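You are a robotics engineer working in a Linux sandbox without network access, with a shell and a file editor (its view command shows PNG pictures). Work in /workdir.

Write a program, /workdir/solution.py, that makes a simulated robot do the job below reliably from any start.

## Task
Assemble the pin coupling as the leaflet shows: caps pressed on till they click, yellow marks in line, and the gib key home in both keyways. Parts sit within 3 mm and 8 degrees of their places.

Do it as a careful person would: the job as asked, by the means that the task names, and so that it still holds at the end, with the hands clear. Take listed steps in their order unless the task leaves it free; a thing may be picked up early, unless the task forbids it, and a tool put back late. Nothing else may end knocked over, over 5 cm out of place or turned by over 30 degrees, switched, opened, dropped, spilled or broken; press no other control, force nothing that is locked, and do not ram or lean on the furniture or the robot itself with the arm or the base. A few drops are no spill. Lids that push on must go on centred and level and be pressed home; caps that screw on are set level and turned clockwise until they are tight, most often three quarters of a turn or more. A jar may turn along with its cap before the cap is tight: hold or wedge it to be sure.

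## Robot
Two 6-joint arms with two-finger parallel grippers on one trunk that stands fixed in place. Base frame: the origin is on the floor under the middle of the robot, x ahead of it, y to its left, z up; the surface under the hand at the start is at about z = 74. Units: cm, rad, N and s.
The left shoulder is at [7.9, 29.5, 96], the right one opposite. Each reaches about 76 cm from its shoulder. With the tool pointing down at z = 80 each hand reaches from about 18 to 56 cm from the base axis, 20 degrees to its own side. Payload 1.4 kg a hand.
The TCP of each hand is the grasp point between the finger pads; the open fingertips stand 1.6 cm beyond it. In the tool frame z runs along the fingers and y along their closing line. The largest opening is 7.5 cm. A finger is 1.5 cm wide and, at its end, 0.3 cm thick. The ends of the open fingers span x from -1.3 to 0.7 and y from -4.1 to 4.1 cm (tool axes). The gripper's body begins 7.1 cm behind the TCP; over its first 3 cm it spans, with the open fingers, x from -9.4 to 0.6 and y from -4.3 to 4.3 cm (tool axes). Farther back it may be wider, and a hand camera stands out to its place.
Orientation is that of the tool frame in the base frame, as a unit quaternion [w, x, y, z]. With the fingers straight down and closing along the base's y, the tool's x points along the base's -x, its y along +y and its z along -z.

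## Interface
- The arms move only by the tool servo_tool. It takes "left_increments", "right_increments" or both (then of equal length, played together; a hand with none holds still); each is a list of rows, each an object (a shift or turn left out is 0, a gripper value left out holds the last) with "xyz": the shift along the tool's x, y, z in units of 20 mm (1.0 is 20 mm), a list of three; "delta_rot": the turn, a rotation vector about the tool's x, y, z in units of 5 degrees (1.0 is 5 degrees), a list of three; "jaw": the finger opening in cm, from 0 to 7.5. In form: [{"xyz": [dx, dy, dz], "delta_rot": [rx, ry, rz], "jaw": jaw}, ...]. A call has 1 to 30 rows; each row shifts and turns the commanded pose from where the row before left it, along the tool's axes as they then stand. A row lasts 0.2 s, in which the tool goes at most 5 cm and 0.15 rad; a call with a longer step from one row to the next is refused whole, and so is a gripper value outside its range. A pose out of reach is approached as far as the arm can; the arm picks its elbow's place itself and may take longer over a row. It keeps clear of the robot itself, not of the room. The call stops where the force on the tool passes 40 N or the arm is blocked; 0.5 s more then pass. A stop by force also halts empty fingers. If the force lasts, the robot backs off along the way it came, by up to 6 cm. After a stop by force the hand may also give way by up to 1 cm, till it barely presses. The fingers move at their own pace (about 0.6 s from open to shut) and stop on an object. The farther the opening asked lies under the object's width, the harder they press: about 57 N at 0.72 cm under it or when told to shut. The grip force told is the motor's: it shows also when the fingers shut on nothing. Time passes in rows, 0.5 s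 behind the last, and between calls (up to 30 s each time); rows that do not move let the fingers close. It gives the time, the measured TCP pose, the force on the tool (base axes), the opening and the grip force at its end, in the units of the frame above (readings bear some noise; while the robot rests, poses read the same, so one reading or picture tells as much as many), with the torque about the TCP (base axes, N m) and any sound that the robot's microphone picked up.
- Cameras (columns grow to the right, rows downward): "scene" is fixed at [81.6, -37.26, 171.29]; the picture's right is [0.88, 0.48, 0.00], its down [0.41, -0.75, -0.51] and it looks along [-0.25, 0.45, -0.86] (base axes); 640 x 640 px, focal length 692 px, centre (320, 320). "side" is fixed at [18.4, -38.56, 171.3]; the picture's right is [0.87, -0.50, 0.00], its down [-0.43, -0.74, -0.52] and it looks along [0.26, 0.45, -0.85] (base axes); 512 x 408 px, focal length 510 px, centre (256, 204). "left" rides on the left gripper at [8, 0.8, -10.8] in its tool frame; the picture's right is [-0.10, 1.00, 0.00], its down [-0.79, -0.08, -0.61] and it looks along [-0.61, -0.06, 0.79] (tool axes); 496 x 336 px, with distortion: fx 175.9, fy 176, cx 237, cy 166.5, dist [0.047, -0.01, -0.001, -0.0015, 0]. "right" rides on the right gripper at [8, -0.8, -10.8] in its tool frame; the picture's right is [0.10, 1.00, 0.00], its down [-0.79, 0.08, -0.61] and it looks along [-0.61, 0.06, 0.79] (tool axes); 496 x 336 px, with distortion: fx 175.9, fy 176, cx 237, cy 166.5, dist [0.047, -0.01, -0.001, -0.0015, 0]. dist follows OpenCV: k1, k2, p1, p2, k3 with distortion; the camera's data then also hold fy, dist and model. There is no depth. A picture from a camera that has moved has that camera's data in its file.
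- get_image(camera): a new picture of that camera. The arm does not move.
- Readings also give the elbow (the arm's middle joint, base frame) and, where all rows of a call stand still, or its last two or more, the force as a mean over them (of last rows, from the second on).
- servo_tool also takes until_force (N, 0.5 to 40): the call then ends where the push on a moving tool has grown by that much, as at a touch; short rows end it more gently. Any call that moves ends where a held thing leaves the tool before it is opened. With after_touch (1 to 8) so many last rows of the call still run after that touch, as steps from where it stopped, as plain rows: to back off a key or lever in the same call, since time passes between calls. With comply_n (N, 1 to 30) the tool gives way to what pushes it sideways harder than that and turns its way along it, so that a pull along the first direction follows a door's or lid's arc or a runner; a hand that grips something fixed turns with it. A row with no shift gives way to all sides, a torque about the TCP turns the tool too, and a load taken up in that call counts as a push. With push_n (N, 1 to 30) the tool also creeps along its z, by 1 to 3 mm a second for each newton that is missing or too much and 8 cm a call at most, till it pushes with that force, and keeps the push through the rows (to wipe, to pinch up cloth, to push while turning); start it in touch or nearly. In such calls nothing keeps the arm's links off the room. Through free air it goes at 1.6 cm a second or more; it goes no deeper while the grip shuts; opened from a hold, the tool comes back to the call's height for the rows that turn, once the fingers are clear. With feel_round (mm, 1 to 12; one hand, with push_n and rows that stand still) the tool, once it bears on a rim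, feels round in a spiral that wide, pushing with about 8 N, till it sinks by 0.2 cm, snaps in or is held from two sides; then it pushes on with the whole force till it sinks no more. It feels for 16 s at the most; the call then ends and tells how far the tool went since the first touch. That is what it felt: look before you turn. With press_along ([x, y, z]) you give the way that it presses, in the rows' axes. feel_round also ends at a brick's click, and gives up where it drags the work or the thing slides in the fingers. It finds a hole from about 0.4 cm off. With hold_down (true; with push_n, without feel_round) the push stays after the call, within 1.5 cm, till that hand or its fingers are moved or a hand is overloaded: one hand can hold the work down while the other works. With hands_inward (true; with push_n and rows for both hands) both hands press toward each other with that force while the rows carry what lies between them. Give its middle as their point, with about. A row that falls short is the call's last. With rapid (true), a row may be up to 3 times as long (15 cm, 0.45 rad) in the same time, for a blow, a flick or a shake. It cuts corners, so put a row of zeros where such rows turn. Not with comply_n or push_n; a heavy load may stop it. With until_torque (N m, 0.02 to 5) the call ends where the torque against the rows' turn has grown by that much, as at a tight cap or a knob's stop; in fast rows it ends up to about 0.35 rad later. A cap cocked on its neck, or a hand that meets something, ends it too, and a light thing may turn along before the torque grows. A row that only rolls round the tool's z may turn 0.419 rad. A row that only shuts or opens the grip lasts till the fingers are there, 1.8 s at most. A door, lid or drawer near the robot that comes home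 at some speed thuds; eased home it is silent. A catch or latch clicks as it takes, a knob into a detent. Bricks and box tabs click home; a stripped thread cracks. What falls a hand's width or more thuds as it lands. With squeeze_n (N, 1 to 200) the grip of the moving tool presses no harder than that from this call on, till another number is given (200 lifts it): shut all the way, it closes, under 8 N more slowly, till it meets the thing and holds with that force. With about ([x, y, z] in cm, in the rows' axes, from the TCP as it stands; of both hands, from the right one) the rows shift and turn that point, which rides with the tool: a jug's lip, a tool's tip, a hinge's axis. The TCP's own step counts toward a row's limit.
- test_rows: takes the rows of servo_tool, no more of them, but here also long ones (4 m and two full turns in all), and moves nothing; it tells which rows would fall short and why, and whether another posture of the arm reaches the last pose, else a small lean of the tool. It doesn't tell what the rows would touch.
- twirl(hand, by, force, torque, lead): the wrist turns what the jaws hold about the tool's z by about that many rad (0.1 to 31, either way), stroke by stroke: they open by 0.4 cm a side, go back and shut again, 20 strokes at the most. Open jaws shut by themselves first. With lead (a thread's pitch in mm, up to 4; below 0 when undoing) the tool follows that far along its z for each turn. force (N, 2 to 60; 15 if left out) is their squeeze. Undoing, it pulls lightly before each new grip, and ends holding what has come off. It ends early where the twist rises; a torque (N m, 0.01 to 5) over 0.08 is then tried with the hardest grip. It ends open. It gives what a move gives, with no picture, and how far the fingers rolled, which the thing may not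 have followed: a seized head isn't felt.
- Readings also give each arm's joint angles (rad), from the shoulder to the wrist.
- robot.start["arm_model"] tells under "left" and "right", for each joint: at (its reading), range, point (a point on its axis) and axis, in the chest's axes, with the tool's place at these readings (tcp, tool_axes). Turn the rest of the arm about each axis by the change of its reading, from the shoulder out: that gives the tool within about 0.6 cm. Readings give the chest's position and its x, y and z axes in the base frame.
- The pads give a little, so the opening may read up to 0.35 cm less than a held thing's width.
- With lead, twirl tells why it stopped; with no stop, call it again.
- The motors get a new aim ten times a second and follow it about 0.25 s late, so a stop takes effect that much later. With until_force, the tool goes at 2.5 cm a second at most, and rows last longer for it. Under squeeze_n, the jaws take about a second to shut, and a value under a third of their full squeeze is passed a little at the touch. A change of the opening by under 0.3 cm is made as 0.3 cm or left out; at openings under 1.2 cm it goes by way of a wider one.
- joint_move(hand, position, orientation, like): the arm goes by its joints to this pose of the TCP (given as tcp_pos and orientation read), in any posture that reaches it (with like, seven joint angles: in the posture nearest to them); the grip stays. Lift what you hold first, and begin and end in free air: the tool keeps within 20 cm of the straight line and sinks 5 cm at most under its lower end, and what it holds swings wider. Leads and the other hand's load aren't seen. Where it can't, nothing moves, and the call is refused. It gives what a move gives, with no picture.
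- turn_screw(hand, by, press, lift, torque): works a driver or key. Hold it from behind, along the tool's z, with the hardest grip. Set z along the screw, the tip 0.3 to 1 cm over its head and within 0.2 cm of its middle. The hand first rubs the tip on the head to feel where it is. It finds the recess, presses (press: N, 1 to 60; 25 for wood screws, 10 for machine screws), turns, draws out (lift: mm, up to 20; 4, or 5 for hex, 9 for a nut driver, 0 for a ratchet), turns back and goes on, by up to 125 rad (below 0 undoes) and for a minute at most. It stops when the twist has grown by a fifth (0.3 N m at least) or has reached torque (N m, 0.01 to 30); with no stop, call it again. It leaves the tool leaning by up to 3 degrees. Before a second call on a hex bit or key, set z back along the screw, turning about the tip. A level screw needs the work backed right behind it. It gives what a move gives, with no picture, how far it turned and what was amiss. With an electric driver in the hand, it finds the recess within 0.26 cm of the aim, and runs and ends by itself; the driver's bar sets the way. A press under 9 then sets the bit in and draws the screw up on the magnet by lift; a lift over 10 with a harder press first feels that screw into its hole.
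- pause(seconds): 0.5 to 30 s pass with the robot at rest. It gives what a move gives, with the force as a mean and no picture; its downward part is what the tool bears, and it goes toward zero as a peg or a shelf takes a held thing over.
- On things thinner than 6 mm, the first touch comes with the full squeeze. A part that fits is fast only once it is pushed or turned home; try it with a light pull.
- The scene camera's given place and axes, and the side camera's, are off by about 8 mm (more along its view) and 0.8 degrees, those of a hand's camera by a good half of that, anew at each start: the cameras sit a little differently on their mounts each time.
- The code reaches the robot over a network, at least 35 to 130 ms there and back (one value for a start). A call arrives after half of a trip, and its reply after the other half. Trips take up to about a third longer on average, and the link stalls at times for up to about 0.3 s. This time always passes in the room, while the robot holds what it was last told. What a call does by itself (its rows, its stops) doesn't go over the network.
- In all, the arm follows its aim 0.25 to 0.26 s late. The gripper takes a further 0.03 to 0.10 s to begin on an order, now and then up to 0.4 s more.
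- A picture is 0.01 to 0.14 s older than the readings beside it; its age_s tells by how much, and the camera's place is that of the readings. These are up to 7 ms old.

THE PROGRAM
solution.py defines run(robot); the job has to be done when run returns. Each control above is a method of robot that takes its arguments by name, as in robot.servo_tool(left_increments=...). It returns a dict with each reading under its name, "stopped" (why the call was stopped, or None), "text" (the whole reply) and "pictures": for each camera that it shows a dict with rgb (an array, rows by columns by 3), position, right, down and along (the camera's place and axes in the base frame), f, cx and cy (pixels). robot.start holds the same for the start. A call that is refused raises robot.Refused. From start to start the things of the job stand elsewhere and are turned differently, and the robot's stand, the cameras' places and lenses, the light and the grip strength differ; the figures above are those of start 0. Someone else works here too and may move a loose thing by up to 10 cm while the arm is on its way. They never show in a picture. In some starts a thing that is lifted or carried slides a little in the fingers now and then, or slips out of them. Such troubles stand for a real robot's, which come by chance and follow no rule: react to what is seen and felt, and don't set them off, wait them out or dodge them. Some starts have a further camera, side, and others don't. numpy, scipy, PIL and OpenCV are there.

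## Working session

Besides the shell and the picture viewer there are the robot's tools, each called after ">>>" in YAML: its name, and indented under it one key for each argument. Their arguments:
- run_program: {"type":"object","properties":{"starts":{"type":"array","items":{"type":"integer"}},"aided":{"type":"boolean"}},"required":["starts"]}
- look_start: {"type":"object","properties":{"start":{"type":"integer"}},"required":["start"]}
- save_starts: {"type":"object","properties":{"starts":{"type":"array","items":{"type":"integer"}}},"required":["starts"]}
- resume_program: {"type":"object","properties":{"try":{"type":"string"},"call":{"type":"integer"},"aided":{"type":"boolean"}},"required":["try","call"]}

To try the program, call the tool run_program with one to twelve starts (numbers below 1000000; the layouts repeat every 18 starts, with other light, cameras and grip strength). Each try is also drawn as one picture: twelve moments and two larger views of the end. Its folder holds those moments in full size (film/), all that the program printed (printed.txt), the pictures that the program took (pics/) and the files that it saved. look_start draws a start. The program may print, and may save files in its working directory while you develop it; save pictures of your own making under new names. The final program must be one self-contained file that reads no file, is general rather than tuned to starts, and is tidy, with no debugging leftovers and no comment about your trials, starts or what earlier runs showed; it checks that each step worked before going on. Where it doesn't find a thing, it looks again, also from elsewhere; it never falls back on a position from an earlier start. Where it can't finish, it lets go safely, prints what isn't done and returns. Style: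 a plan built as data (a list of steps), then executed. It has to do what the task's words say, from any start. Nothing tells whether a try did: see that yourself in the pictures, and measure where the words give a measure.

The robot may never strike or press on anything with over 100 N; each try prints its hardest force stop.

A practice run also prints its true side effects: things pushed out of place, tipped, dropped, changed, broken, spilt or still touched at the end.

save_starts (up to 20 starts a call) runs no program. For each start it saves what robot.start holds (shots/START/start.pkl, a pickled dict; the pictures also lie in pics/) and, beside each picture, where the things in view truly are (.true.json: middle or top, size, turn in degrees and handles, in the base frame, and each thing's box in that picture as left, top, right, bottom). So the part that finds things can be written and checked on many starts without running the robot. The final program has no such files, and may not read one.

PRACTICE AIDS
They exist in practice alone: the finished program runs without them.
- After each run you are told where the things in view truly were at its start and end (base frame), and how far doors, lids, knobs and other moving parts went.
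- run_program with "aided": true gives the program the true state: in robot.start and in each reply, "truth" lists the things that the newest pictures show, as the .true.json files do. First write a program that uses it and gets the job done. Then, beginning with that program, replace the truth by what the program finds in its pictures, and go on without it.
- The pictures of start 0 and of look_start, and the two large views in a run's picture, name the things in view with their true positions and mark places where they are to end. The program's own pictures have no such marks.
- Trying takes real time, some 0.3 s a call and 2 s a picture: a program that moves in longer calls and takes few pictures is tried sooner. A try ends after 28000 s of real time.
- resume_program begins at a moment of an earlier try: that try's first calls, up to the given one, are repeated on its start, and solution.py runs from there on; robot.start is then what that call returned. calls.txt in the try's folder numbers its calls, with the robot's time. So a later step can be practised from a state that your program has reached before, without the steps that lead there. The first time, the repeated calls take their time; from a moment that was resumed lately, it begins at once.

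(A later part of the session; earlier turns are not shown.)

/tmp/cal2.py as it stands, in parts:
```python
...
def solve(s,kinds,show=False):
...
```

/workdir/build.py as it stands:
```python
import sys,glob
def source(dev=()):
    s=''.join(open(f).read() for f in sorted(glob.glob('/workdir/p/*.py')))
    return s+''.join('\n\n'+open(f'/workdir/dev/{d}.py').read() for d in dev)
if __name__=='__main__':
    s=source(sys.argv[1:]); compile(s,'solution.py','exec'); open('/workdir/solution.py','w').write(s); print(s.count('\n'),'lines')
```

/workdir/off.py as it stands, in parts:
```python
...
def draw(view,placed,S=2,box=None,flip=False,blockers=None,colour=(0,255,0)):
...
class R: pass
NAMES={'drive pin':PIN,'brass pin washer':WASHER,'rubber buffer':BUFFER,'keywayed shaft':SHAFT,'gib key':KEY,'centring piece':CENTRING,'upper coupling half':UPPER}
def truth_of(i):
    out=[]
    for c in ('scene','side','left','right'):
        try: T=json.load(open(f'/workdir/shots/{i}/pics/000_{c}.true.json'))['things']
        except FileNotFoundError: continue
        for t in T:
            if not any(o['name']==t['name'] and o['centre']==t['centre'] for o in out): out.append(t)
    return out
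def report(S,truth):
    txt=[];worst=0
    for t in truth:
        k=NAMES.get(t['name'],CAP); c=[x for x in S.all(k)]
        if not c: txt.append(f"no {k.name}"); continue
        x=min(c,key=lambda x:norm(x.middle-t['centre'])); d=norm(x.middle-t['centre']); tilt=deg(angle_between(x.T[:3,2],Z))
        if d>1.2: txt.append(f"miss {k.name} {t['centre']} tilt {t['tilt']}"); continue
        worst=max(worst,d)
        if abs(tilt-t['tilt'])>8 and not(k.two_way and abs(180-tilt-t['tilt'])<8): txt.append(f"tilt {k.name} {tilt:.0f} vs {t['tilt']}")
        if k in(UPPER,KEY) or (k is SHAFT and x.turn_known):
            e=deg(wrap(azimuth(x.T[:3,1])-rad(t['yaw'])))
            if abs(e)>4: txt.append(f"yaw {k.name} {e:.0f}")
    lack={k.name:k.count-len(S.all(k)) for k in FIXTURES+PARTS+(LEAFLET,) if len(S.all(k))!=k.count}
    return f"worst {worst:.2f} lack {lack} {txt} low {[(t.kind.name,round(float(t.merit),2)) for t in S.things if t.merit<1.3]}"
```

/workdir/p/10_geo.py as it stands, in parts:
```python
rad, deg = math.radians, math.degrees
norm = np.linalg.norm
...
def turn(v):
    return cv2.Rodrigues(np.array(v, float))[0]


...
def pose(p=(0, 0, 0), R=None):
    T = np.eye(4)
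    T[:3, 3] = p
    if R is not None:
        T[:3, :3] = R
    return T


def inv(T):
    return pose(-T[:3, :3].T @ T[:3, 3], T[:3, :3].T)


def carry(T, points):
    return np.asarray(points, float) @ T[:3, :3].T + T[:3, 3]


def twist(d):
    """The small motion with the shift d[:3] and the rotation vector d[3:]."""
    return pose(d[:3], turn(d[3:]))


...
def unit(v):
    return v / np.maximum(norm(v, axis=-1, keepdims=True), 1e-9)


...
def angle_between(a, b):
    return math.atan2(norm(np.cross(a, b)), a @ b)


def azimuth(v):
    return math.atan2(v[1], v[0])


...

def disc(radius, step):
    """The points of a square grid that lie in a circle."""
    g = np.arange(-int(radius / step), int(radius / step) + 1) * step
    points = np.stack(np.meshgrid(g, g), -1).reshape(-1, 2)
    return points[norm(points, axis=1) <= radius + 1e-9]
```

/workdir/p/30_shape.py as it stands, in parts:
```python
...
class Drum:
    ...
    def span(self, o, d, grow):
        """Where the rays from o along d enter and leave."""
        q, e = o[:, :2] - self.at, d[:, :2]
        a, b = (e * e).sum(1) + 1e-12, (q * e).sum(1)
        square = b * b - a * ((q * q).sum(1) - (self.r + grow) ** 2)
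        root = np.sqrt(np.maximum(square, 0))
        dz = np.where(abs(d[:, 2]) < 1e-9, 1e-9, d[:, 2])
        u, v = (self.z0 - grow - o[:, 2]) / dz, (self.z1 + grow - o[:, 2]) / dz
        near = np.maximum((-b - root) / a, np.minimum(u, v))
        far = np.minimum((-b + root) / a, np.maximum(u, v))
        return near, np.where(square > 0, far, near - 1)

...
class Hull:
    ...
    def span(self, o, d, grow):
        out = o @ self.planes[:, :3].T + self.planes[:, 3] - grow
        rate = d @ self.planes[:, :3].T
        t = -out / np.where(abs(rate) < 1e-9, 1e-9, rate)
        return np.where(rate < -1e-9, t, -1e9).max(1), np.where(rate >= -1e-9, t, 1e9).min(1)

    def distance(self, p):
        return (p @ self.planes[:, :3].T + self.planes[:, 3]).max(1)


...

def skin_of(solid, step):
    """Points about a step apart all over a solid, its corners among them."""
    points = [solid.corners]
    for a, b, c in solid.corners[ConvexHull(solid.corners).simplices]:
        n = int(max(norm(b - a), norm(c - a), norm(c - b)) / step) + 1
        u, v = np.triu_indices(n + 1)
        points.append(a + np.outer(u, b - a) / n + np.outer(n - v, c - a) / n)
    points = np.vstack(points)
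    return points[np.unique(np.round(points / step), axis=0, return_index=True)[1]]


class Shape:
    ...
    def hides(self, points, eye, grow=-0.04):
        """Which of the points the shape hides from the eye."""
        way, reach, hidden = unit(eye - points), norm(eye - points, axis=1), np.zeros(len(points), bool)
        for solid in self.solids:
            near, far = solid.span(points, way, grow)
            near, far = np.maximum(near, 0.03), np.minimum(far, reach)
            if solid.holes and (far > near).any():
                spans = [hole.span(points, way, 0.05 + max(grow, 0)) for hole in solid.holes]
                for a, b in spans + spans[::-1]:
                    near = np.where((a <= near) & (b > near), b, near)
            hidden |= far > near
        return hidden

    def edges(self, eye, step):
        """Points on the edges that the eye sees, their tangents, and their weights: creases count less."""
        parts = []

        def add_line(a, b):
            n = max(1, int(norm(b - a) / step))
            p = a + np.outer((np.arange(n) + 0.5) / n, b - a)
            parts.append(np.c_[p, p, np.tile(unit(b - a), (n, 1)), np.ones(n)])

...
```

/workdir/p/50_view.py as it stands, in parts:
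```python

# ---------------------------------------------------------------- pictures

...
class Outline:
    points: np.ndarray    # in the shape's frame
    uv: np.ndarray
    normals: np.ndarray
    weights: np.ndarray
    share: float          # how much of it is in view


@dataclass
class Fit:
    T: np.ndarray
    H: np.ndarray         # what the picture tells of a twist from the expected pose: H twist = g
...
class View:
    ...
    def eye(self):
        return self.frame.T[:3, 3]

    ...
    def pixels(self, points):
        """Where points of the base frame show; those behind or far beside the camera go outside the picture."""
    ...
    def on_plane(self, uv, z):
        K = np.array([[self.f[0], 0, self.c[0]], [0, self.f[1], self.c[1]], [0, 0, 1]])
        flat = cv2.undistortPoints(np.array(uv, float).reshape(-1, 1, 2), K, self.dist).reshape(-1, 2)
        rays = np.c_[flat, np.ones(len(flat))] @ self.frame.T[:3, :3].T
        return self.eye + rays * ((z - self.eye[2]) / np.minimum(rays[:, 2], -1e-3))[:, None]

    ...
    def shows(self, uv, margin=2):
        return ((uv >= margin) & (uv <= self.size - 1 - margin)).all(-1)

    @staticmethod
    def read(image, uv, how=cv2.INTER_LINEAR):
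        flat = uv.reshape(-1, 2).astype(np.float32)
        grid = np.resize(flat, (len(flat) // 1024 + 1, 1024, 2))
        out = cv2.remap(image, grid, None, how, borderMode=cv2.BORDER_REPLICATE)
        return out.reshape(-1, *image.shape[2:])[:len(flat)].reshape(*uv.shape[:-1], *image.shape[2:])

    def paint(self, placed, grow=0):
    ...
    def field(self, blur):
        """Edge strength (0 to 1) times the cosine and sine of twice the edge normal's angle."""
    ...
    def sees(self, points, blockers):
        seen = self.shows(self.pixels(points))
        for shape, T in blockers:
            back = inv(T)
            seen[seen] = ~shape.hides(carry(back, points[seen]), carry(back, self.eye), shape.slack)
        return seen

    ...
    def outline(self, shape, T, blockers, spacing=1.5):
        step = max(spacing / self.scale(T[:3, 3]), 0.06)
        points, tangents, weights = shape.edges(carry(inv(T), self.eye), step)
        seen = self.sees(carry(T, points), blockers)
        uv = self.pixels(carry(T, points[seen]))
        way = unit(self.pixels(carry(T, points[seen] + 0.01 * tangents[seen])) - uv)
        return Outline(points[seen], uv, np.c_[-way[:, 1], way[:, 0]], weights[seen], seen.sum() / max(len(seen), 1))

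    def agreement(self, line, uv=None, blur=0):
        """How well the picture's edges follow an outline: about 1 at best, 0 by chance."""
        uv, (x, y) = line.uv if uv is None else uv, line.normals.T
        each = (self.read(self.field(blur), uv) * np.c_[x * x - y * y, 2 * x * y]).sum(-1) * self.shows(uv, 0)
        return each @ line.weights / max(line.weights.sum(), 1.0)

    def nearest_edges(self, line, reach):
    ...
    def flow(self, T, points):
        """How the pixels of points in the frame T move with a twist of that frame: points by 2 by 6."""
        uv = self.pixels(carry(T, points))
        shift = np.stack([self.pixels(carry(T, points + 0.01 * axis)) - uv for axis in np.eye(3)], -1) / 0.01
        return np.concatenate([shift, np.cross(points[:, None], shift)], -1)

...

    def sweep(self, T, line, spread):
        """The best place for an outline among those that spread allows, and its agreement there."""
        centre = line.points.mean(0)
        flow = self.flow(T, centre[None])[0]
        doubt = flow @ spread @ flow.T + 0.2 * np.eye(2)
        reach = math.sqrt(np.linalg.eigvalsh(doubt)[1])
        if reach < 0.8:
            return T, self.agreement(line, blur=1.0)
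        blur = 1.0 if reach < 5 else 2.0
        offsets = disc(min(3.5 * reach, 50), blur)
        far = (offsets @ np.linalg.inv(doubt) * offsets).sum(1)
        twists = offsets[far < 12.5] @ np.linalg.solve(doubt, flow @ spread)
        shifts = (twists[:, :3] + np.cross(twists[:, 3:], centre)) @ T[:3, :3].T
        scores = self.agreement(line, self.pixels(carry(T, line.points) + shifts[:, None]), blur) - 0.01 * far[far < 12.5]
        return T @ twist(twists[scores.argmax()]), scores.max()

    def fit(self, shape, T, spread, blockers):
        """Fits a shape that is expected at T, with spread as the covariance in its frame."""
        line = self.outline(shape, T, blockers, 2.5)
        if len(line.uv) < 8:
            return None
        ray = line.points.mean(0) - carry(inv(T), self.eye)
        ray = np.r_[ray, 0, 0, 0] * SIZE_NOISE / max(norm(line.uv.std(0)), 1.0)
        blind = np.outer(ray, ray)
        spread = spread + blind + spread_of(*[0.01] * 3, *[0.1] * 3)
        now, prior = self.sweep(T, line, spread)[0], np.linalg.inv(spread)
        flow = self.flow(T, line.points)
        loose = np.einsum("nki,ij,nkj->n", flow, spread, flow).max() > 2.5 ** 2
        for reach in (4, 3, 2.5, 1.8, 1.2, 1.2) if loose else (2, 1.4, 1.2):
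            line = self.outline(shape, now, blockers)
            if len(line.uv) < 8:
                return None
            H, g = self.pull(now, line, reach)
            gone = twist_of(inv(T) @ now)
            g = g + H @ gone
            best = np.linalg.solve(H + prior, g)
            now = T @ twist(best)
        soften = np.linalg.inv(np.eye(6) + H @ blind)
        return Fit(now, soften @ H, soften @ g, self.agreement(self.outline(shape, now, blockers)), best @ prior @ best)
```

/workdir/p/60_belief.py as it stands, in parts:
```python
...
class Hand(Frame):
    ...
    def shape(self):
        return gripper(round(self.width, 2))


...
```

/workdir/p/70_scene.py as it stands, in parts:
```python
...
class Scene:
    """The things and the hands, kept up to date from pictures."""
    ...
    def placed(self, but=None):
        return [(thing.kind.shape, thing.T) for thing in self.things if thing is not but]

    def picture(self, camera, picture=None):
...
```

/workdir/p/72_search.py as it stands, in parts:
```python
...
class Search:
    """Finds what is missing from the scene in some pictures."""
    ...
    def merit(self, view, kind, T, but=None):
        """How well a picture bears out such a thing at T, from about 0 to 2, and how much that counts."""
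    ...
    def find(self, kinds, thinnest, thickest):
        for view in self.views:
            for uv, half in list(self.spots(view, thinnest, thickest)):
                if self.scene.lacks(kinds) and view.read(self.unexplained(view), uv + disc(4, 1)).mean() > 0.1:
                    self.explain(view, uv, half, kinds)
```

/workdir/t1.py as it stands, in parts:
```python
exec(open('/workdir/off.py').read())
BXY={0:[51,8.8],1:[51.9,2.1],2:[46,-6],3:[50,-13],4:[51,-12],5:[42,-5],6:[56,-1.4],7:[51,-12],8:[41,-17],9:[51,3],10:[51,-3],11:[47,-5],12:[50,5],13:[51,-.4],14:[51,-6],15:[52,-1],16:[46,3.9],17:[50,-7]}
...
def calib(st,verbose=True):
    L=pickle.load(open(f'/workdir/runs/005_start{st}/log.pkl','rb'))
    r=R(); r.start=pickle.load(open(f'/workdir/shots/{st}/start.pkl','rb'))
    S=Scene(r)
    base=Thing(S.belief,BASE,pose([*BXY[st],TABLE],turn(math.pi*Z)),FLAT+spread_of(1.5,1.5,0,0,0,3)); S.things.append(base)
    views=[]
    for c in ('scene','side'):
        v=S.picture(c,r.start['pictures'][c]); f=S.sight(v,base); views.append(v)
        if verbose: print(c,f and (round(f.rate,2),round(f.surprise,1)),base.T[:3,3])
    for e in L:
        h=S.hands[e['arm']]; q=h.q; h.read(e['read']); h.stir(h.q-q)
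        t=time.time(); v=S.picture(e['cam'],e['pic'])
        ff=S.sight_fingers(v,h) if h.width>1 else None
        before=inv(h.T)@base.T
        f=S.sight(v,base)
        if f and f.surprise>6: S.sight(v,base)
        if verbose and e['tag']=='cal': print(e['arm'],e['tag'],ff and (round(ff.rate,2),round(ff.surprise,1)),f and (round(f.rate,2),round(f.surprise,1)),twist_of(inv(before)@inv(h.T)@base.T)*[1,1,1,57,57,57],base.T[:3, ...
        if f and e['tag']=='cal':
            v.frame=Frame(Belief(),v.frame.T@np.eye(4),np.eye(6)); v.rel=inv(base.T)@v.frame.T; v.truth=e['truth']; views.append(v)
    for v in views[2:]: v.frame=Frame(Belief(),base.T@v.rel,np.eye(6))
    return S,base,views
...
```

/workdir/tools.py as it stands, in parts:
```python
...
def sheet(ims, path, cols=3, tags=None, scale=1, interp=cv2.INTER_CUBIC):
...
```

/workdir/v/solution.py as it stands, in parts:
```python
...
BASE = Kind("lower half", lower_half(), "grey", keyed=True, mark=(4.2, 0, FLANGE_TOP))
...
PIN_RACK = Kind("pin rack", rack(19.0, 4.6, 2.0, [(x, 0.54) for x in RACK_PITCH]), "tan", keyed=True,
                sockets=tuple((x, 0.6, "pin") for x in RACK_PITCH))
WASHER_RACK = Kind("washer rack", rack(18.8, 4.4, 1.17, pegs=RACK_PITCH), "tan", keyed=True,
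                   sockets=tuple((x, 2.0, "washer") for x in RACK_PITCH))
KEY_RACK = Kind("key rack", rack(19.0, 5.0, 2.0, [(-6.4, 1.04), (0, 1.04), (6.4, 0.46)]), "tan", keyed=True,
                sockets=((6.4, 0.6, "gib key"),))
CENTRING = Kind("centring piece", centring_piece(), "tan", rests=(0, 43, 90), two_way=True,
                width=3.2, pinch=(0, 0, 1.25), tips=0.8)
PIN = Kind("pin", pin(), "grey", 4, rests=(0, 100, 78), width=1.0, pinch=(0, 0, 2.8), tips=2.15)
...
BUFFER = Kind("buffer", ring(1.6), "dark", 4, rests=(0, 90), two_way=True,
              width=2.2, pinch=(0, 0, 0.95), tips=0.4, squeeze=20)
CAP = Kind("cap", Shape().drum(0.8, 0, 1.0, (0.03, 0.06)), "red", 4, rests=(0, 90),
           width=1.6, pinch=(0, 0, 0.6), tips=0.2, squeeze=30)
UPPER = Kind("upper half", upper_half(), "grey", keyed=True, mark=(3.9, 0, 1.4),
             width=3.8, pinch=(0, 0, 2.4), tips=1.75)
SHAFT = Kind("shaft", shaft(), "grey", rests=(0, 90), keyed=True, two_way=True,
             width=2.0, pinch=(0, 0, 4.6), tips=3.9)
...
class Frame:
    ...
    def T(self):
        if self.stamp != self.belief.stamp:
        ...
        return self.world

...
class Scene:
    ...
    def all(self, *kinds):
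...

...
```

View /workdir/v/a.png

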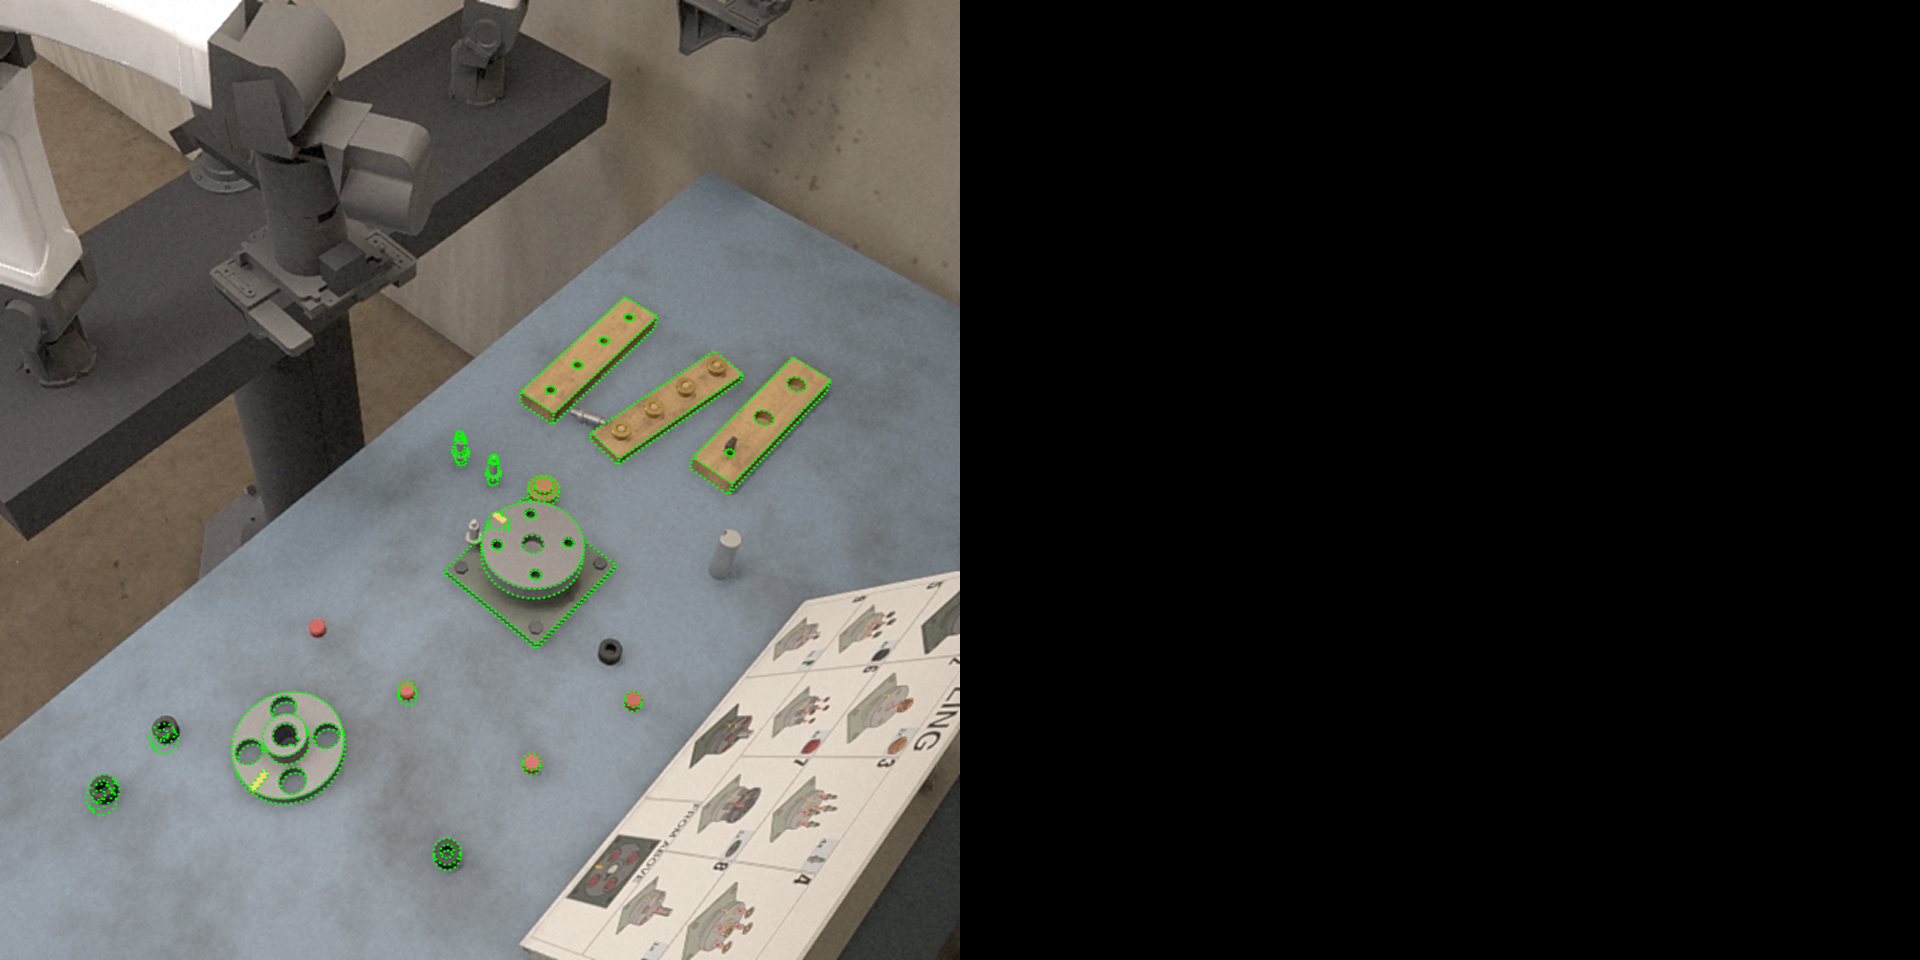

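```bash
cd /workdir; python3 - <<'E'
s=open('p/30_shape.py').read()
a=s.index('    def edges(self'); 
s=s[:a]+'''    @lru_cache(maxsize=500)
    def samples(self, step):
        """Points along the rims, with their radial directions and their rims' data, and points along the lines."""
        rims, lines = [np.zeros((0, 9))], [np.zeros((0, 6))]
        for r, z, at, out, up, bevel, notch in self.rims:
            n = max(10, int(2 * math.pi * r / step))
            a = (np.arange(n) + 0.5) * 2 * math.pi / n
            radial = np.c_[np.cos(a), np.sin(a), np.zeros(n)]
            p = np.r_[at, z] + r * radial
            rims.append(np.c_[p, radial, np.tile((out, up, bevel), (n, 1))][(abs(p[:, 0]) >= notch) | (p[:, 1] < 0)])
        for a, b in self.lines:
            lines.append(points_along(a, b, step))
        return np.vstack(rims), np.vstack(lines)

    def edges(self, eye, step):
        """Points on the edges that the eye sees, their tangents, and their weights: creases count less."""
        rims, lines = self.samples(1.25 ** round(math.log(step, 1.25)))
        p, radial, (out, up, bevel) = rims[:, :3], rims[:, 3:6], rims[:, 6:].T
        flat, side = up * (eye[2] - p[:, 2]), out * ((eye - p) * radial).sum(1)
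        crease, keep = (flat > 0) & (side > 0), (flat > 0) | (side > 0)
        share = np.where(crease, 0.5, (flat > 0) != (flat + side > 0))
        shown = p - (bevel * share * out)[:, None] * radial - np.outer(bevel * (1 - share) * up, Z)
        lines = [lines]
        for r, z0, z1, at, notch in self.walls:
            v = eye[:2] - at
            for sign in (1, -1) if norm(v) > 1.2 * r else ():
                a = azimuth(v) + sign * math.acos(r / norm(v))
                x, y = at[0] + r * math.cos(a), at[1] + r * math.sin(a)
                if abs(x) >= notch or y < 0:
                    lines.append(points_along(np.array([x, y, z0]), np.array([x, y, z1]), step))
        lines = np.vstack(lines)
        seen = ~self.hides(np.vstack([p[keep], lines[:, :3]]), eye)
        tangents = np.vstack([radial[keep][:, [1, 0, 2]] * (-1, 1, 1), lines[:, 3:]])
        weights = np.concatenate([1 - 0.5 * crease[keep], np.ones(len(lines))])
        return np.vstack([shown[keep], lines[:, :3]])[seen], tangents[seen], weights[seen]
'''
s=s.replace('''def skin_of(''','''def points_along(a, b, step):
    """Points about a step apart on a line, each with the line's direction."""
    length = math.dist(a, b)
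    n = max(1, int(length / step))
    return np.concatenate([a, (b - a) / length]) + np.outer((np.arange(n) + 0.5) / n, np.concatenate([b - a, (0, 0, 0)]))


def skin_of(''')
# faster hides
s=s.replace('''        way, reach, hidden = unit(eye - points), norm(eye - points, axis=1), np.zeros(len(points), bool)
''','''        reach, hidden = norm(eye - points, axis=1), np.zeros(len(points), bool)
        way = (eye - points) / reach[:, None]
''')
s=s.replace('''        q, e = o[:, :2] - self.at, d[:, :2]
        a, b = (e * e).sum(1) + 1e-12, (q * e).sum(1)
        square = b * b - a * ((q * q).sum(1) - (self.r + grow) ** 2)
        root = np.sqrt(np.maximum(square, 0))
        dz = np.where(abs(d[:, 2]) < 1e-9, 1e-9, d[:, 2])
''','''        x, y, (dx, dy, dz) = o[:, 0] - self.at[0], o[:, 1] - self.at[1], d.T + 1e-11
        a, b = dx * dx + dy * dy, x * dx + y * dy
        square = b * b - a * (x * x + y * y - (self.r + grow) ** 2)
        root = np.sqrt(np.maximum(square, 0))
''')
s=s.replace('''        out = o @ self.planes[:, :3].T + self.planes[:, 3] - grow
        rate = d @ self.planes[:, :3].T
        t = -out / np.where(abs(rate) < 1e-9, 1e-9, rate)
        return np.where(rate < -1e-9, t, -1e9).max(1), np.where(rate >= -1e-9, t, 1e9).min(1)
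''','''        rate = self.planes[:, :3] @ d.T + 1e-11
        t = (grow - self.planes[:, 3:] - self.planes[:, :3] @ o.T) / rate
        return np.where(rate < 0, t, -1e9).max(0), np.where(rate > 0, t, 1e9).min(0)
''')
s=s.replace("return (p @ self.planes[:, :3].T + self.planes[:, 3]).max(1)","return (self.planes[:, :3] @ p.T + self.planes[:, 3:]).max(0)")
open('p/30_shape.py','w').write(s)

s=open('p/50_view.py').read()
a=s.index('    def sweep(self'); b=s.index('    def fit(self')
s=s[:a]+'''    def sweep(self, T, line, spread):
        """The best place for an outline among those that spread allows, and its agreement there."""
        line, centre = line.thinned(70), line.points.mean(0)
        flow = self.flow(T, np.vstack([centre, line.points]))
        doubt = flow[0] @ spread @ flow[0].T + 0.2 * np.eye(2)
        reach = math.sqrt(np.linalg.eigvalsh(doubt)[1])
        blur = 1.0 if reach < 4 else 2.0
        offsets = disc(min(3.5 * reach, 40), blur)
        far = (offsets @ np.linalg.inv(doubt) * offsets).sum(1)
        twists, far = offsets[far < 12.5] @ np.linalg.solve(doubt, flow[0] @ spread), far[far < 12.5]
        moves = twists.astype(np.float32) @ flow[1:].reshape(-1, 6).T.astype(np.float32)
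        scores = self.agreement(line, line.uv.astype(np.float32) + moves.reshape(len(far), -1, 2), blur) - 0.01 * far
        return T @ twist(twists[scores.argmax()]), scores.max()

'''+s[b:]
s=s.replace('''    share: float          # how much of it is in view
''','''    share: float          # how much of it is in view

    def thinned(self, most):
        some = np.linspace(0, len(self.uv) - 1, min(most, len(self.uv))).astype(int)
        return Outline(self.points[some], self.uv[some], self.normals[some], self.weights[some], self.share)
''')
s=s.replace('''        each = (self.read(self.field(blur), uv) * np.c_[x * x - y * y, 2 * x * y]).sum(-1) * self.shows(uv, 0)
        return each @ line.weights / max(line.weights.sum(), 1.0)
''','''        field = self.read(self.field(blur), uv, border=cv2.BORDER_CONSTANT)
        each = field[..., 0] @ ((x * x - y * y) * line.weights) + field[..., 1] @ (2 * x * y * line.weights)
        return each / max(line.weights.sum(), 1.0)
''')
s=s.replace('''    def read(image, uv, how=cv2.INTER_LINEAR):
        flat = uv.reshape(-1, 2).astype(np.float32)
        grid = np.resize(flat, (len(flat) // 1024 + 1, 1024, 2))
        out = cv2.remap(image, grid, None, how, borderMode=cv2.BORDER_REPLICATE)
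        return out.reshape(-1, *image.shape[2:])[:len(flat)].reshape(*uv.shape[:-1], *image.shape[2:])
''','''    def read(image, uv, how=cv2.INTER_LINEAR, border=cv2.BORDER_REPLICATE):
        grid = np.asarray(uv, np.float32).reshape(-1, uv.shape[-2], 2)
        return cv2.remap(image, grid, None, how, borderMode=border).reshape(*uv.shape[:-1], *image.shape[2:])
''')
s=s.replace('''        return ((uv >= margin) & (uv <= self.size - 1 - margin)).all(-1)''','''        u, v = uv[..., 0], uv[..., 1]
        return (u >= margin) & (v >= margin) & (u < self.size[0] - margin - 1) & (v < self.size[1] - margin - 1)''')
s=s.replace('''        uv = self.pixels(carry(T, points))
        shift = np.stack([self.pixels(carry(T, points + 0.01 * axis)) - uv for axis in np.eye(3)], -1) / 0.01
''','''        uv = self.pixels(carry(T, points + 0.01 * np.eye(4, 3)[:, None]))
        shift = np.moveaxis(uv[:3] - uv[3], 0, -1) / 0.01
''')
s=s.replace('''        uv = self.pixels(carry(T, points[seen]))
        way = unit(self.pixels(carry(T, points[seen] + 0.01 * tangents[seen])) - uv)
        return Outline(points[seen], uv, np.c_[-way[:, 1], way[:, 0]], weights[seen], seen.sum() / max(len(seen), 1))''','''        uv, ahead = self.pixels(carry(T, [points[seen], points[seen] + 0.01 * tangents[seen]]))
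        return Outline(points[seen], uv, unit(ahead - uv)[:, ::-1] * (-1, 1), weights[seen], seen.sum() / max(len(seen), 1))''')
s=s.replace('''        for shape, T in blockers:
            back = inv(T)
            seen[seen]''','''        for shape, T in blockers if seen.any() else ():
            back = inv(T)
            seen[seen]''')
open('p/50_view.py','w').write(s)
s=open('p/10_geo.py').read()
s=s.replace('def disc(','@lru_cache(maxsize=300)\ndef disc(')
open('p/10_geo.py','w').write(s)
s=open('p/50_view.py').read()
s=s.replace("offsets = disc(min(3.5 * reach, 40), blur)","offsets = disc(min(round(3.5 * reach), 40), blur)")
s=s.replace('''        line, centre = line.thinned(70), line.points.mean(0)''','''        line, centre = line.thinned(70), line.points.mean(0)''')
open('p/50_view.py','w').write(s)
s=open('off.py').read()
s=s.replace("    txt=[];worst=0\n","""    txt=[];worst=0
    pairs=[(min(S.all(NAMES.get(t['name'],CAP)),key=lambda x:norm(x.middle-t['centre'])).middle,t['centre']) for t in truth if S.all(NAMES.get(t['name'],CAP))]
    pairs=np.array([p for p in pairs if norm(p[0]-p[1])<3]); M=np.eye(4)
    if len(pairs)>2:
        for _ in range(3):
            a,b=pairs[:,0,:2],pairs[:,1,:2]; w=1/(0.1+norm(carry(M,pairs[:,0])[:,:2]-b,axis=1)**2); ca,cb=w@a/w.sum(),w@b/w.sum()
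            an=math.atan2(w@((a-ca)[:,0]*(b-cb)[:,1]-(a-ca)[:,1]*(b-cb)[:,0]),w@((a-ca)*(b-cb)).sum(1))
            M=pose(np.r_[cb,0])@pose(R=turn(an*Z))@pose(-np.r_[ca,0])
    truth=[{**t,'centre':carry(inv(M),t['centre']).round(2),'yaw':t['yaw']-deg(azimuth(M[:3,0]))} for t in truth]
""")
open('off.py','w').write(s)
E
cat > t5.py <<'E'
exec(open('/workdir/off.py').read())
ims=[]
V='-v' in sys.argv
if V:
    jm=Search.joint_merit
    def j(self,kind,T,src):
        m=jm(self,kind,T,src); print('   ',kind.name,T[:3,3],'tilt',round(deg(angle_between(T[:3,2],Z))),'view',self.views.index(src),round(self.merit(src,kind,T)[0],2),'joint',round(m,2)); return m
    Search.joint_merit=j
    ex=Search.explain
    def e(self,view,uv,half,kinds):
        print('spot',self.views.index(view),uv,view.on_plane(uv,75)[0],round(half,2)); ex(self,view,uv,half,kinds)
    Search.explain=e
for st in [int(a) for a in sys.argv[1:] if a[0]!='-']:
    r=R(); r.start=pickle.load(open(f'/workdir/shots/{st}/start.pkl','rb'))
    S=Scene(r); t=[time.time()]
    views=[S.picture(c,r.start['pictures'][c]) for c in ('scene','side','left','right') if c in r.start['pictures']]
    se=Search(S,views)
    se.find([BASE,UPPER],2,9); t.append(time.time())
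    se.find([PIN_RACK,WASHER_RACK,KEY_RACK],1.3,6); t.append(time.time())
    se.find([SHAFT,CENTRING,PIN,BUFFER,CAP],.2,2); t.append(time.time())
    print(st,np.diff(t),S.all(BASE)[0].T[:2,3],round(deg(azimuth(S.all(BASE)[0].T[:3,0]))),report(S,[x for x in truth_of(st) if 'washer' not in x['name'] and 'key' not in x['name'][-4:]]),flush=True)
    ims+=[draw(v,S.placed(),960) for v in views[:4 if V else 1]]
sheet(ims[:4],'v/a.png',2)
E
python3 t5.py 4 -v
```

```text
spot 0 [354. 377.] [ 50.63 -13.04  75.  ] 5.67
    lower half [ 50.09 -12.48  72.7 ] tilt 0 view 0 1.18 joint 1.11
    lower half [ 50.09 -12.47  72.7 ] tilt 0 view 0 1.19 joint 1.11
    lower half [ 50.1  -12.48  72.73] tilt 0 view 0 1.7 joint 1.62
    lower half [ 50.09 -12.48  72.71] tilt 0 view 0 1.18 joint 1.11
    lower half [ 50.21 -12.65  73.04] tilt 0 view 0 1.15 joint 1.09
    lower half [ 50.21 -12.59  73.  ] tilt 0 view 0 1.12 joint 1.04
    lower half [ 50.22 -12.63  73.03] tilt 0 view 0 1.04 joint 0.99
    lower half [ 50.17 -12.64  73.  ] tilt 0 view 0 1.69 joint 1.62
spot 0 [254. 240.] [21.89 -3.56 75.  ] 6.21
spot 0 [193. 496.] [ 47.73 -40.03  75.  ] 4.55
    lower half [ 49.13 -40.92  73.61] tilt 0 view 0 1.08 joint 0.98
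    upper half [ 47.48 -40.09  73.54] tilt 0 view 0 1.84 joint 1.77
    upper half [ 47.47 -40.09  73.53] tilt 0 view 0 1.29 joint 1.24
    upper half [ 47.48 -40.09  73.54] tilt 0 view 0 1.29 joint 1.24
    upper half [ 47.48 -40.09  73.54] tilt 0 view 0 1.29 joint 1.24
    upper half [ 47.47 -40.1   73.53] tilt 0 view 0 1.84 joint 1.77
    upper half [ 47.48 -40.09  73.53] tilt 0 view 0 1.29 joint 1.24
    upper half [ 47.47 -40.1   73.54] tilt 0 view 0 1.28 joint 1.24
    upper half [ 47.48 -40.09  73.54] tilt 0 view 0 1.84 joint 1.77
spot 0 [513. 276.] [58.03 19.29 75.  ] 2.87
    pin rack [57.72 18.22 73.53] tilt 0 view 0 1.45 joint 1.49
    pin rack [57.65 18.34 73.34] tilt 0 view 0 1.42 joint 1.47
    washer rack [57.86 18.34 74.03] tilt 0 view 0 1.01 joint 1.11
    washer rack [57.86 18.34 74.03] tilt 0 view 0 1.01 joint 1.1
    key rack [57.77 18.5  73.03] tilt 0 view 0 1.91 joint 1.84
    key rack [57.75 18.54 72.97] tilt 0 view 0 1.96 joint 1.89
    key rack [57.9  18.11 73.51] tilt 0 view 0 1.23 joint 1.27
spot 0 [371. 259.] [39.23  7.22 75.  ] 2.67
    pin rack [38.74 13.59 73.32] tilt 0 view 0 1.84 joint 1.83
    pin rack [38.74 13.59 73.31] tilt 0 view 0 1.84 joint 1.83
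    pin rack [38.76 11.94 73.84] tilt 0 view 0 1.24 joint 1.24
    washer rack [38.95 13.18 74.65] tilt 0 view 0 1.54 joint 1.6
    washer rack [39.01 13.17 74.67] tilt 0 view 0 1.59 joint 1.61
    washer rack [38.68 12.38 73.99] tilt 0 view 0 1.27 joint 1.3
    key rack [38.55 13.55 73.35] tilt 0 view 0 1.67 joint 1.69
    key rack [38.55 13.56 73.36] tilt 0 view 0 1.67 joint 1.7
    key rack [38.39 13.34 73.62] tilt 0 view 0 1.21 joint 1.31
spot 0 [413. 291.] [47.48  6.9  75.  ] 2.29
    pin rack [48.43 14.06 72.98] tilt 0 view 0 1.65 joint 1.61
    pin rack [48.44 14.   73.03] tilt 0 view 0 1.66 joint 1.62
    pin rack [48.08 13.37 73.85] tilt 0 view 0 1.1 joint 1.16
    washer rack [48.27 14.51 73.39] tilt 0 view 0 1.98 joint 1.86
    washer rack [48.27 14.51 73.39] tilt 0 view 0 1.98 joint 1.86
    washer rack [48.22 14.33 73.68] tilt 0 view 0 1.37 joint 1.46
    key rack [48.66 14.21 72.94] tilt 0 view 0 1.58 joint 1.54
    key rack [48.66 13.93 73.1 ] tilt 0 view 0 1.54 joint 1.52
    key rack [48.3  13.08 74.06] tilt 0 view 0 1.23 joint 1.22
spot 0 [362. 324.] [45.39 -3.26 75.  ] 1.37
    centring piece [45.2  -2.98 72.77] tilt 0 view 0 1.83 joint 1.77
spot 0 [298. 569.] [ 63.72 -36.84  75.  ] 1.03
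    shaft [ 64.54 -37.64  74.54] tilt 0 view 0 1.16 joint 0.99
    buffer [ 63.38 -36.6   72.79] tilt 0 view 0 1.83 joint 1.76
spot 0 [ 69. 526.] [ 38.33 -52.71  75.  ] 1.0
    buffer [ 37.14 -52.65  71.79] tilt 0 view 0 1.89 joint 1.56
spot 0 [354. 508.] [ 63.67 -26.2   75.  ] 1.0
    cap [ 63.07 -25.33  71.5 ] tilt 0 view 0 1.97 joint 1.56
spot 0 [271. 460.] [ 50.97 -28.72  75.  ] 1.01
    cap [ 49.8  -27.82  71.25] tilt 0 view 0 1.95 joint 1.28
    cap [ 49.07 -27.28  71.27] tilt 93 view 0 1.46 joint 0.95
    cap [ 50.02 -28.    71.63] tilt 87 view 0 1.46 joint 0.96
    cap [ 50.37 -28.11  72.33] tilt 87 view 0 1.48 joint 1.1
spot 0 [110. 486.] [ 37.87 -45.81  75.  ] 0.96
    buffer [ 36.58 -45.54  71.58] tilt 0 view 0 1.91 joint 1.43
    buffer [ 36.32 -45.44  73.29] tilt 88 view 0 1.65 joint 1.58
    buffer [ 37.83 -45.87  73.28] tilt 92 view 0 1.65 joint 1.56
    buffer [ 38.25 -45.72  74.03] tilt 90 view 0 1.62 joint 1.55
spot 0 [422. 467.] [ 66.73 -15.73  75.  ] 0.96
    cap [ 66.12 -14.44  71.37] tilt 0 view 0 1.99 joint 1.3
    cap [ 65.78 -13.87  71.88] tilt 94 view 0 1.59 joint 0.97
    cap [ 66.32 -14.78  72.02] tilt 86 view 0 1.54 joint 0.94
    cap [ 66.19 -14.42  72.79] tilt 85 view 0 1.68 joint 1.57
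spot 0 [211. 418.] [ 40.29 -29.95  75.  ] 0.96
    cap [ 38.67 -29.03  70.94] tilt 0 view 0 1.98 joint 1.19
    cap [ 37.52 -28.29  70.29] tilt 96 view 0 1.6 joint 0.99
    cap [ 38.5  -29.    70.63] tilt 86 view 0 1.62 joint 1.01
    cap [ 37.76 -28.63  70.96] tilt 98 view 0 1.58 joint 0.98
spot 0 [406. 434.] [ 62.07 -13.31  75.  ] 0.92
    buffer [ 61.5  -12.13  71.59] tilt 0 view 0 1.9 joint 1.41
    buffer [ 61.4  -11.98  73.59] tilt 91 view 0 1.68 joint 1.52
    buffer [ 62.19 -13.32  73.45] tilt 89 view 0 1.68 joint 1.52
    buffer [ 61.35 -12.3   74.05] tilt 91 view 0 1.63 joint 1.47
spot 0 [487. 360.] [63.39  4.35 75.  ] 0.96
    shaft [64.24  1.46 73.51] tilt 0 view 0 1.06 joint 0.97
    shaft [64.72 -0.05 75.53] tilt 92 view 0 1.07 joint 0.81
spot 0 [328. 315.] [40.45 -5.55 75.  ] 0.7
    pin [40.1  -5.05 72.55] tilt 0 view 0 1.51 joint 1.27
    pin [41.17 -5.88 74.15] tilt 107 view 0 1.0 joint 0.65
spot 0 [307. 302.] [36.33 -5.92 75.  ] 0.7
    pin [35.59 -5.09 72.04] tilt 0 view 0 1.43 joint 0.83
    pin [36.4  -5.8  73.35] tilt 107 view 0 1.14 joint 0.49
spot 0 [388. 275.] [42.24  6.93 75.  ] 0.68
spot 0 [315. 355.] [ 43.96 -12.33  75.  ] 0.6
    shaft [ 46.98 -11.84  73.74] tilt 0 view 0 1.23 joint 1.12
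    pin [ 43.82 -12.06  72.23] tilt 0 view 0 1.5 joint 0.91
    shaft [ 46.13 -14.92  75.25] tilt 95 view 0 1.26 joint 1.26
    pin [ 43.42 -12.    75.99] tilt 107 view 0 1.06 joint 0.98
    pin [ 45.93 -15.29  75.81] tilt 84 view 0 1.39 joint 1.17
spot 1 [320. 146.] [ 39.56 -28.85  75.  ] 1.01
    pin [ 39.53 -29.    73.04] tilt 0 view 1 1.19 joint 0.77
    cap [ 41.09 -32.6   69.31] tilt 0 view 1 1.8 joint 0.25
    pin [ 39.5  -29.26  73.5 ] tilt 100 view 1 1.08 joint 0.34
    pin [ 39.53 -30.22  72.55] tilt 102 view 1 1.04 joint 0.3
    cap [ 41.06 -32.39  69.93] tilt 90 view 1 1.7 joint 0.29
    cap [ 40.69 -31.65  71.04] tilt 90 view 1 1.67 joint 0.35
    cap [ 41.61 -32.8   70.44] tilt 90 view 1 1.68 joint 0.21
spot 1 [189. 160.] [66.6   0.05 75.  ] 0.95
    shaft [64.43  1.64 72.66] tilt 0 view 1 1.09 joint 0.94
    pin [65.69  0.59 74.93] tilt 0 view 1 1.0 joint 0.23
spot 1 [290. 130.] [ 50.27 -28.05  75.  ] 0.96
    pin [ 50.31 -28.05  72.62] tilt 0 view 1 1.23 joint 0.67
    cap [ 52.1  -31.06  69.57] tilt 0 view 1 1.8 joint 0.28
    cap [ 52.28 -31.39  69.82] tilt 91 view 1 1.68 joint 0.27
    cap [ 52.97 -32.6   69.31] tilt 89 view 1 1.68 joint 0.27
    cap [ 52.13 -30.77  69.85] tilt 91 view 1 1.63 joint 0.26
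spot 1 [159. 382.] [30.28 47.73 75.  ] 0.65
    buffer [31.03 47.18 71.52] tilt 86 view 1 1.31 joint 0.37
    buffer [31.36 48.77 71.07] tilt 94 view 1 1.31 joint 0.38
    buffer [31.54 47.13 70.78] tilt 87 view 1 1.36 joint 0.39
spot 1 [164. 388.] [28.56 47.89 75.  ] 0.64
    buffer [29.88 47.33 70.29] tilt 86 view 1 1.25 joint 0.35
    buffer [30.08 48.92 70.48] tilt 94 view 1 1.26 joint 0.36
    buffer [30.41 47.23 70.96] tilt 87 view 1 1.28 joint 0.38
spot 1 [283. 203.] [36.34 -5.93 75.  ] 0.69
    pin [35.79 -4.98 74.68] tilt 0 view 1 1.25 joint 0.55
    pin [35.98 -5.11 73.5 ] tilt 110 view 1 1.02 joint 0.19
spot 1 [392. 107.] [ 30.43 -56.7   75.  ] 0.78
    shaft [ 27.67 -56.14  75.49] tilt 91 view 1 1.33 joint 0.11
    shaft [ 27.91 -56.15  74.87] tilt 98 view 1 1.32 joint 0.13
    shaft [ 33.76 -55.7   75.63] tilt 89 view 1 1.22 joint 0.04
spot 1 [235. 226.] [42.08  7.92 75.  ] 0.62
    shaft [48.28  6.75 74.62] tilt 91 view 1 1.17 joint 0.77
spot 1 [254. 115.] [ 62.73 -25.66  75.  ] 0.58
    pin [ 63.05 -25.42  72.58] tilt 0 view 1 1.22 joint 0.61
    cap [ 65.13 -28.02  69.99] tilt 0 view 1 1.76 joint 0.14
    pin [ 63.48 -25.61  72.91] tilt 102 view 1 1.09 joint 0.26
    cap [ 65.41 -28.32  69.67] tilt 92 view 1 1.65 joint 0.15
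    cap [ 66.32 -29.62  68.84] tilt 89 view 1 1.61 joint 0.16
    cap [ 64.47 -26.93  71.46] tilt 92 view 1 1.59 joint 0.22
spot 2 [278. 178.] [48.78 52.58 75.  ] 1.14
    shaft [48.59 52.1  73.83] tilt 0 view 2 1.09 joint 0.4
    shaft [52.96 52.21 75.19] tilt 91 view 2 1.14 joint 0.85
    shaft [47.52 52.24 75.24] tilt 83 view 2 1.08 joint 0.6
    buffer [48.48 51.2  75.61] tilt 84 view 2 1.01 joint -0.25
    buffer [48.36 52.81 75.62] tilt 95 view 2 1.03 joint -0.24
spot 2 [ 88. 173.] [41.59  8.34 75.  ] 0.83
    shaft [38.64  7.71 75.03] tilt 87 view 2 1.14 joint 0.39
spot 2 [  8. 160.] [36.24 -5.69 75.  ] 0.87
    shaft [ 36.83 -10.31  74.35] tilt 87 view 2 1.16 joint 0.39
    pin [35.8  -4.58 74.25] tilt 75 view 2 1.0 joint 0.67
    pin [36.68 -7.2  74.59] tilt 78 view 2 1.28 joint 0.67
spot 2 [ 26. 236.] [ 62.01 -23.32  75.  ] 1.03
    cap [ 63.68 -26.07  72.72] tilt 0 view 2 1.64 joint 1.87
spot 2 [170. 172.] [43.62 26.85 75.  ] 0.51
    buffer [43.17 27.97 74.55] tilt 0 view 2 1.11 joint 0.07
    shaft [46.8  23.33 74.85] tilt 89 view 2 1.25 joint 0.07
    buffer [43.97 27.89 75.39] tilt 97 view 2 1.44 joint 0.21
    buffer [42.75 26.85 75.35] tilt 84 view 2 1.46 joint 0.21
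    buffer [44.04 28.   75.24] tilt 97 view 2 1.11 joint 0.04
spot 2 [175. 166.] [42.06 28.57 75.  ] 0.44
    buffer [42.14 29.11 74.07] tilt 0 view 2 1.11 joint 0.07
    buffer [42.6  29.29 75.49] tilt 96 view 2 1.43 joint 0.21
    buffer [41.33 28.3  75.53] tilt 84 view 2 1.44 joint 0.21
    buffer [40.46 29.2  75.98] tilt 85 view 2 1.32 joint 0.19
spot 2 [178. 161.] [40.78 29.68 75.  ] 0.41
    buffer [40.12 31.22 74.04] tilt 0 view 2 1.38 joint 0.09
    buffer [38.57 31.09 76.03] tilt 83 view 2 1.59 joint 0.31
    buffer [39.87 32.06 75.97] tilt 97 view 2 1.56 joint 0.3
    buffer [40.52 30.62 74.91] tilt 91 view 2 1.26 joint 0.09
spot 2 [141. 198.] [51.07 16.56 75.  ] 0.46
    shaft [52.9  14.76 75.03] tilt 94 view 2 1.59 joint 0.3
    pin [51.37 18.29 74.79] tilt 101 view 2 1.44 joint 0.48
    pin [48.97 16.53 74.23] tilt 78 view 2 1.34 joint 0.08
    buffer [51.27 15.29 75.33] tilt 80 view 2 1.59 joint 0.23
    buffer [52.73 16.07 75.19] tilt 99 view 2 1.53 joint 0.23
    buffer [52.82 16.03 75.12] tilt 98 view 2 1.51 joint 0.2
spot 2 [  0. 165.] [37.23 -8.49 75.  ] 0.32
    pin [36.06 -5.33 73.71] tilt 0 view 2 1.01 joint 1.33
    shaft [ 36.95 -11.03  74.28] tilt 90 view 2 1.16 joint 0.28
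    pin [36.01 -5.16 75.87] tilt 99 view 2 1.1 joint 0.47
spot 2 [ 14. 182.] [42.04 -9.57 75.  ] 0.28
    shaft [ 44.46 -12.1   74.68] tilt 86 view 2 1.55 joint 1.14
    shaft [ 44.25 -12.17  74.83] tilt 96 view 2 1.57 joint 1.3
    pin [41.71 -9.83 74.23] tilt 75 view 2 1.39 joint 0.66
spot 3 [182. 139.] [ 39.59 -29.52  75.  ] 1.14
    cap [ 40.81 -30.22  72.05] tilt 0 view 3 1.84 joint 0.52
    cap [ 40.62 -30.19  72.61] tilt 87 view 3 1.59 joint 0.44
    cap [ 41.65 -30.89  72.17] tilt 95 view 3 1.54 joint 0.42
    cap [ 41.54 -30.49  72.73] tilt 94 view 3 1.57 joint 0.42
spot 3 [336. 152.] [41.65  6.92 75.  ] 0.78
spot 3 [194. 175.] [ 50.15 -27.89  75.  ] 0.82
    pin [ 49.25 -28.    74.08] tilt 0 view 3 1.29 joint 0.24
    cap [ 51.66 -28.88  72.25] tilt 0 view 3 1.82 joint 0.4
    shaft [ 50.52 -28.39  74.77] tilt 90 view 3 1.08 joint 0.07
    cap [ 50.81 -28.62  73.26] tilt 91 view 3 1.64 joint 1.47
    cap [ 52.2  -29.18  73.22] tilt 90 view 3 1.7 joint 0.35
    cap [ 50.5  -28.47  74.24] tilt 92 view 3 1.67 joint 1.66
spot 3 [ 72. 129.] [ 38.35 -52.57  75.  ] 0.59
    buffer [ 38.58 -53.5   72.86] tilt 0 view 3 1.84 joint 1.57
spot 3 [366. 246.] [81.39 32.54 75.  ] 0.4
    shaft [77.19 28.32 74.06] tilt 0 view 3 1.09 joint 0.15
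    shaft [77.09 28.37 75.07] tilt 91 view 3 1.75 joint 0.26
    shaft [80.63 31.06 75.89] tilt 93 view 3 1.65 joint 0.12
    pin [88.93 34.33 71.55] tilt 102 view 3 1.41 joint 0.09
    pin [82.76 33.4  73.27] tilt 99 view 3 1.28 joint 0.27
    buffer [80.45 30.46 75.25] tilt 90 view 3 1.46 joint 0.33
    buffer [80.98 32.81 74.2 ] tilt 91 view 3 1.63 joint 0.42
    buffer [80.25 30.92 75.42] tilt 90 view 3 1.16 joint 0.11
4 [2.36 1.58 9.63] [ 50.44 -10.93] 180 worst 0.90 lack {'pin': 2, 'washer': 4, 'gib key': 1, 'leaflet': 1} ['miss pin [42.47  7.25 75.  ] tilt 75', 'tilt buffer 86 vs 0', 'miss pin [ 44.55 -13.04  77.  ] tilt 0', 'miss buffer [ 38.21 -52.57  74.8 ] tilt 0', 'miss buffer [ 61.65 -12.87  74.8 ] tilt 0', 'miss pin [40.32 -5.66 76.2 ] tilt 0', 'miss buffer [ 63.45 -36.57  74.8 ] tilt 0', 'miss centring piece [45.31 -3.44 75.1 ] tilt 0', 'miss shaft [63.79  1.64 77.1 ] tilt 0'] low [('pin', 1.27), ('shaft', 1.3)]
```

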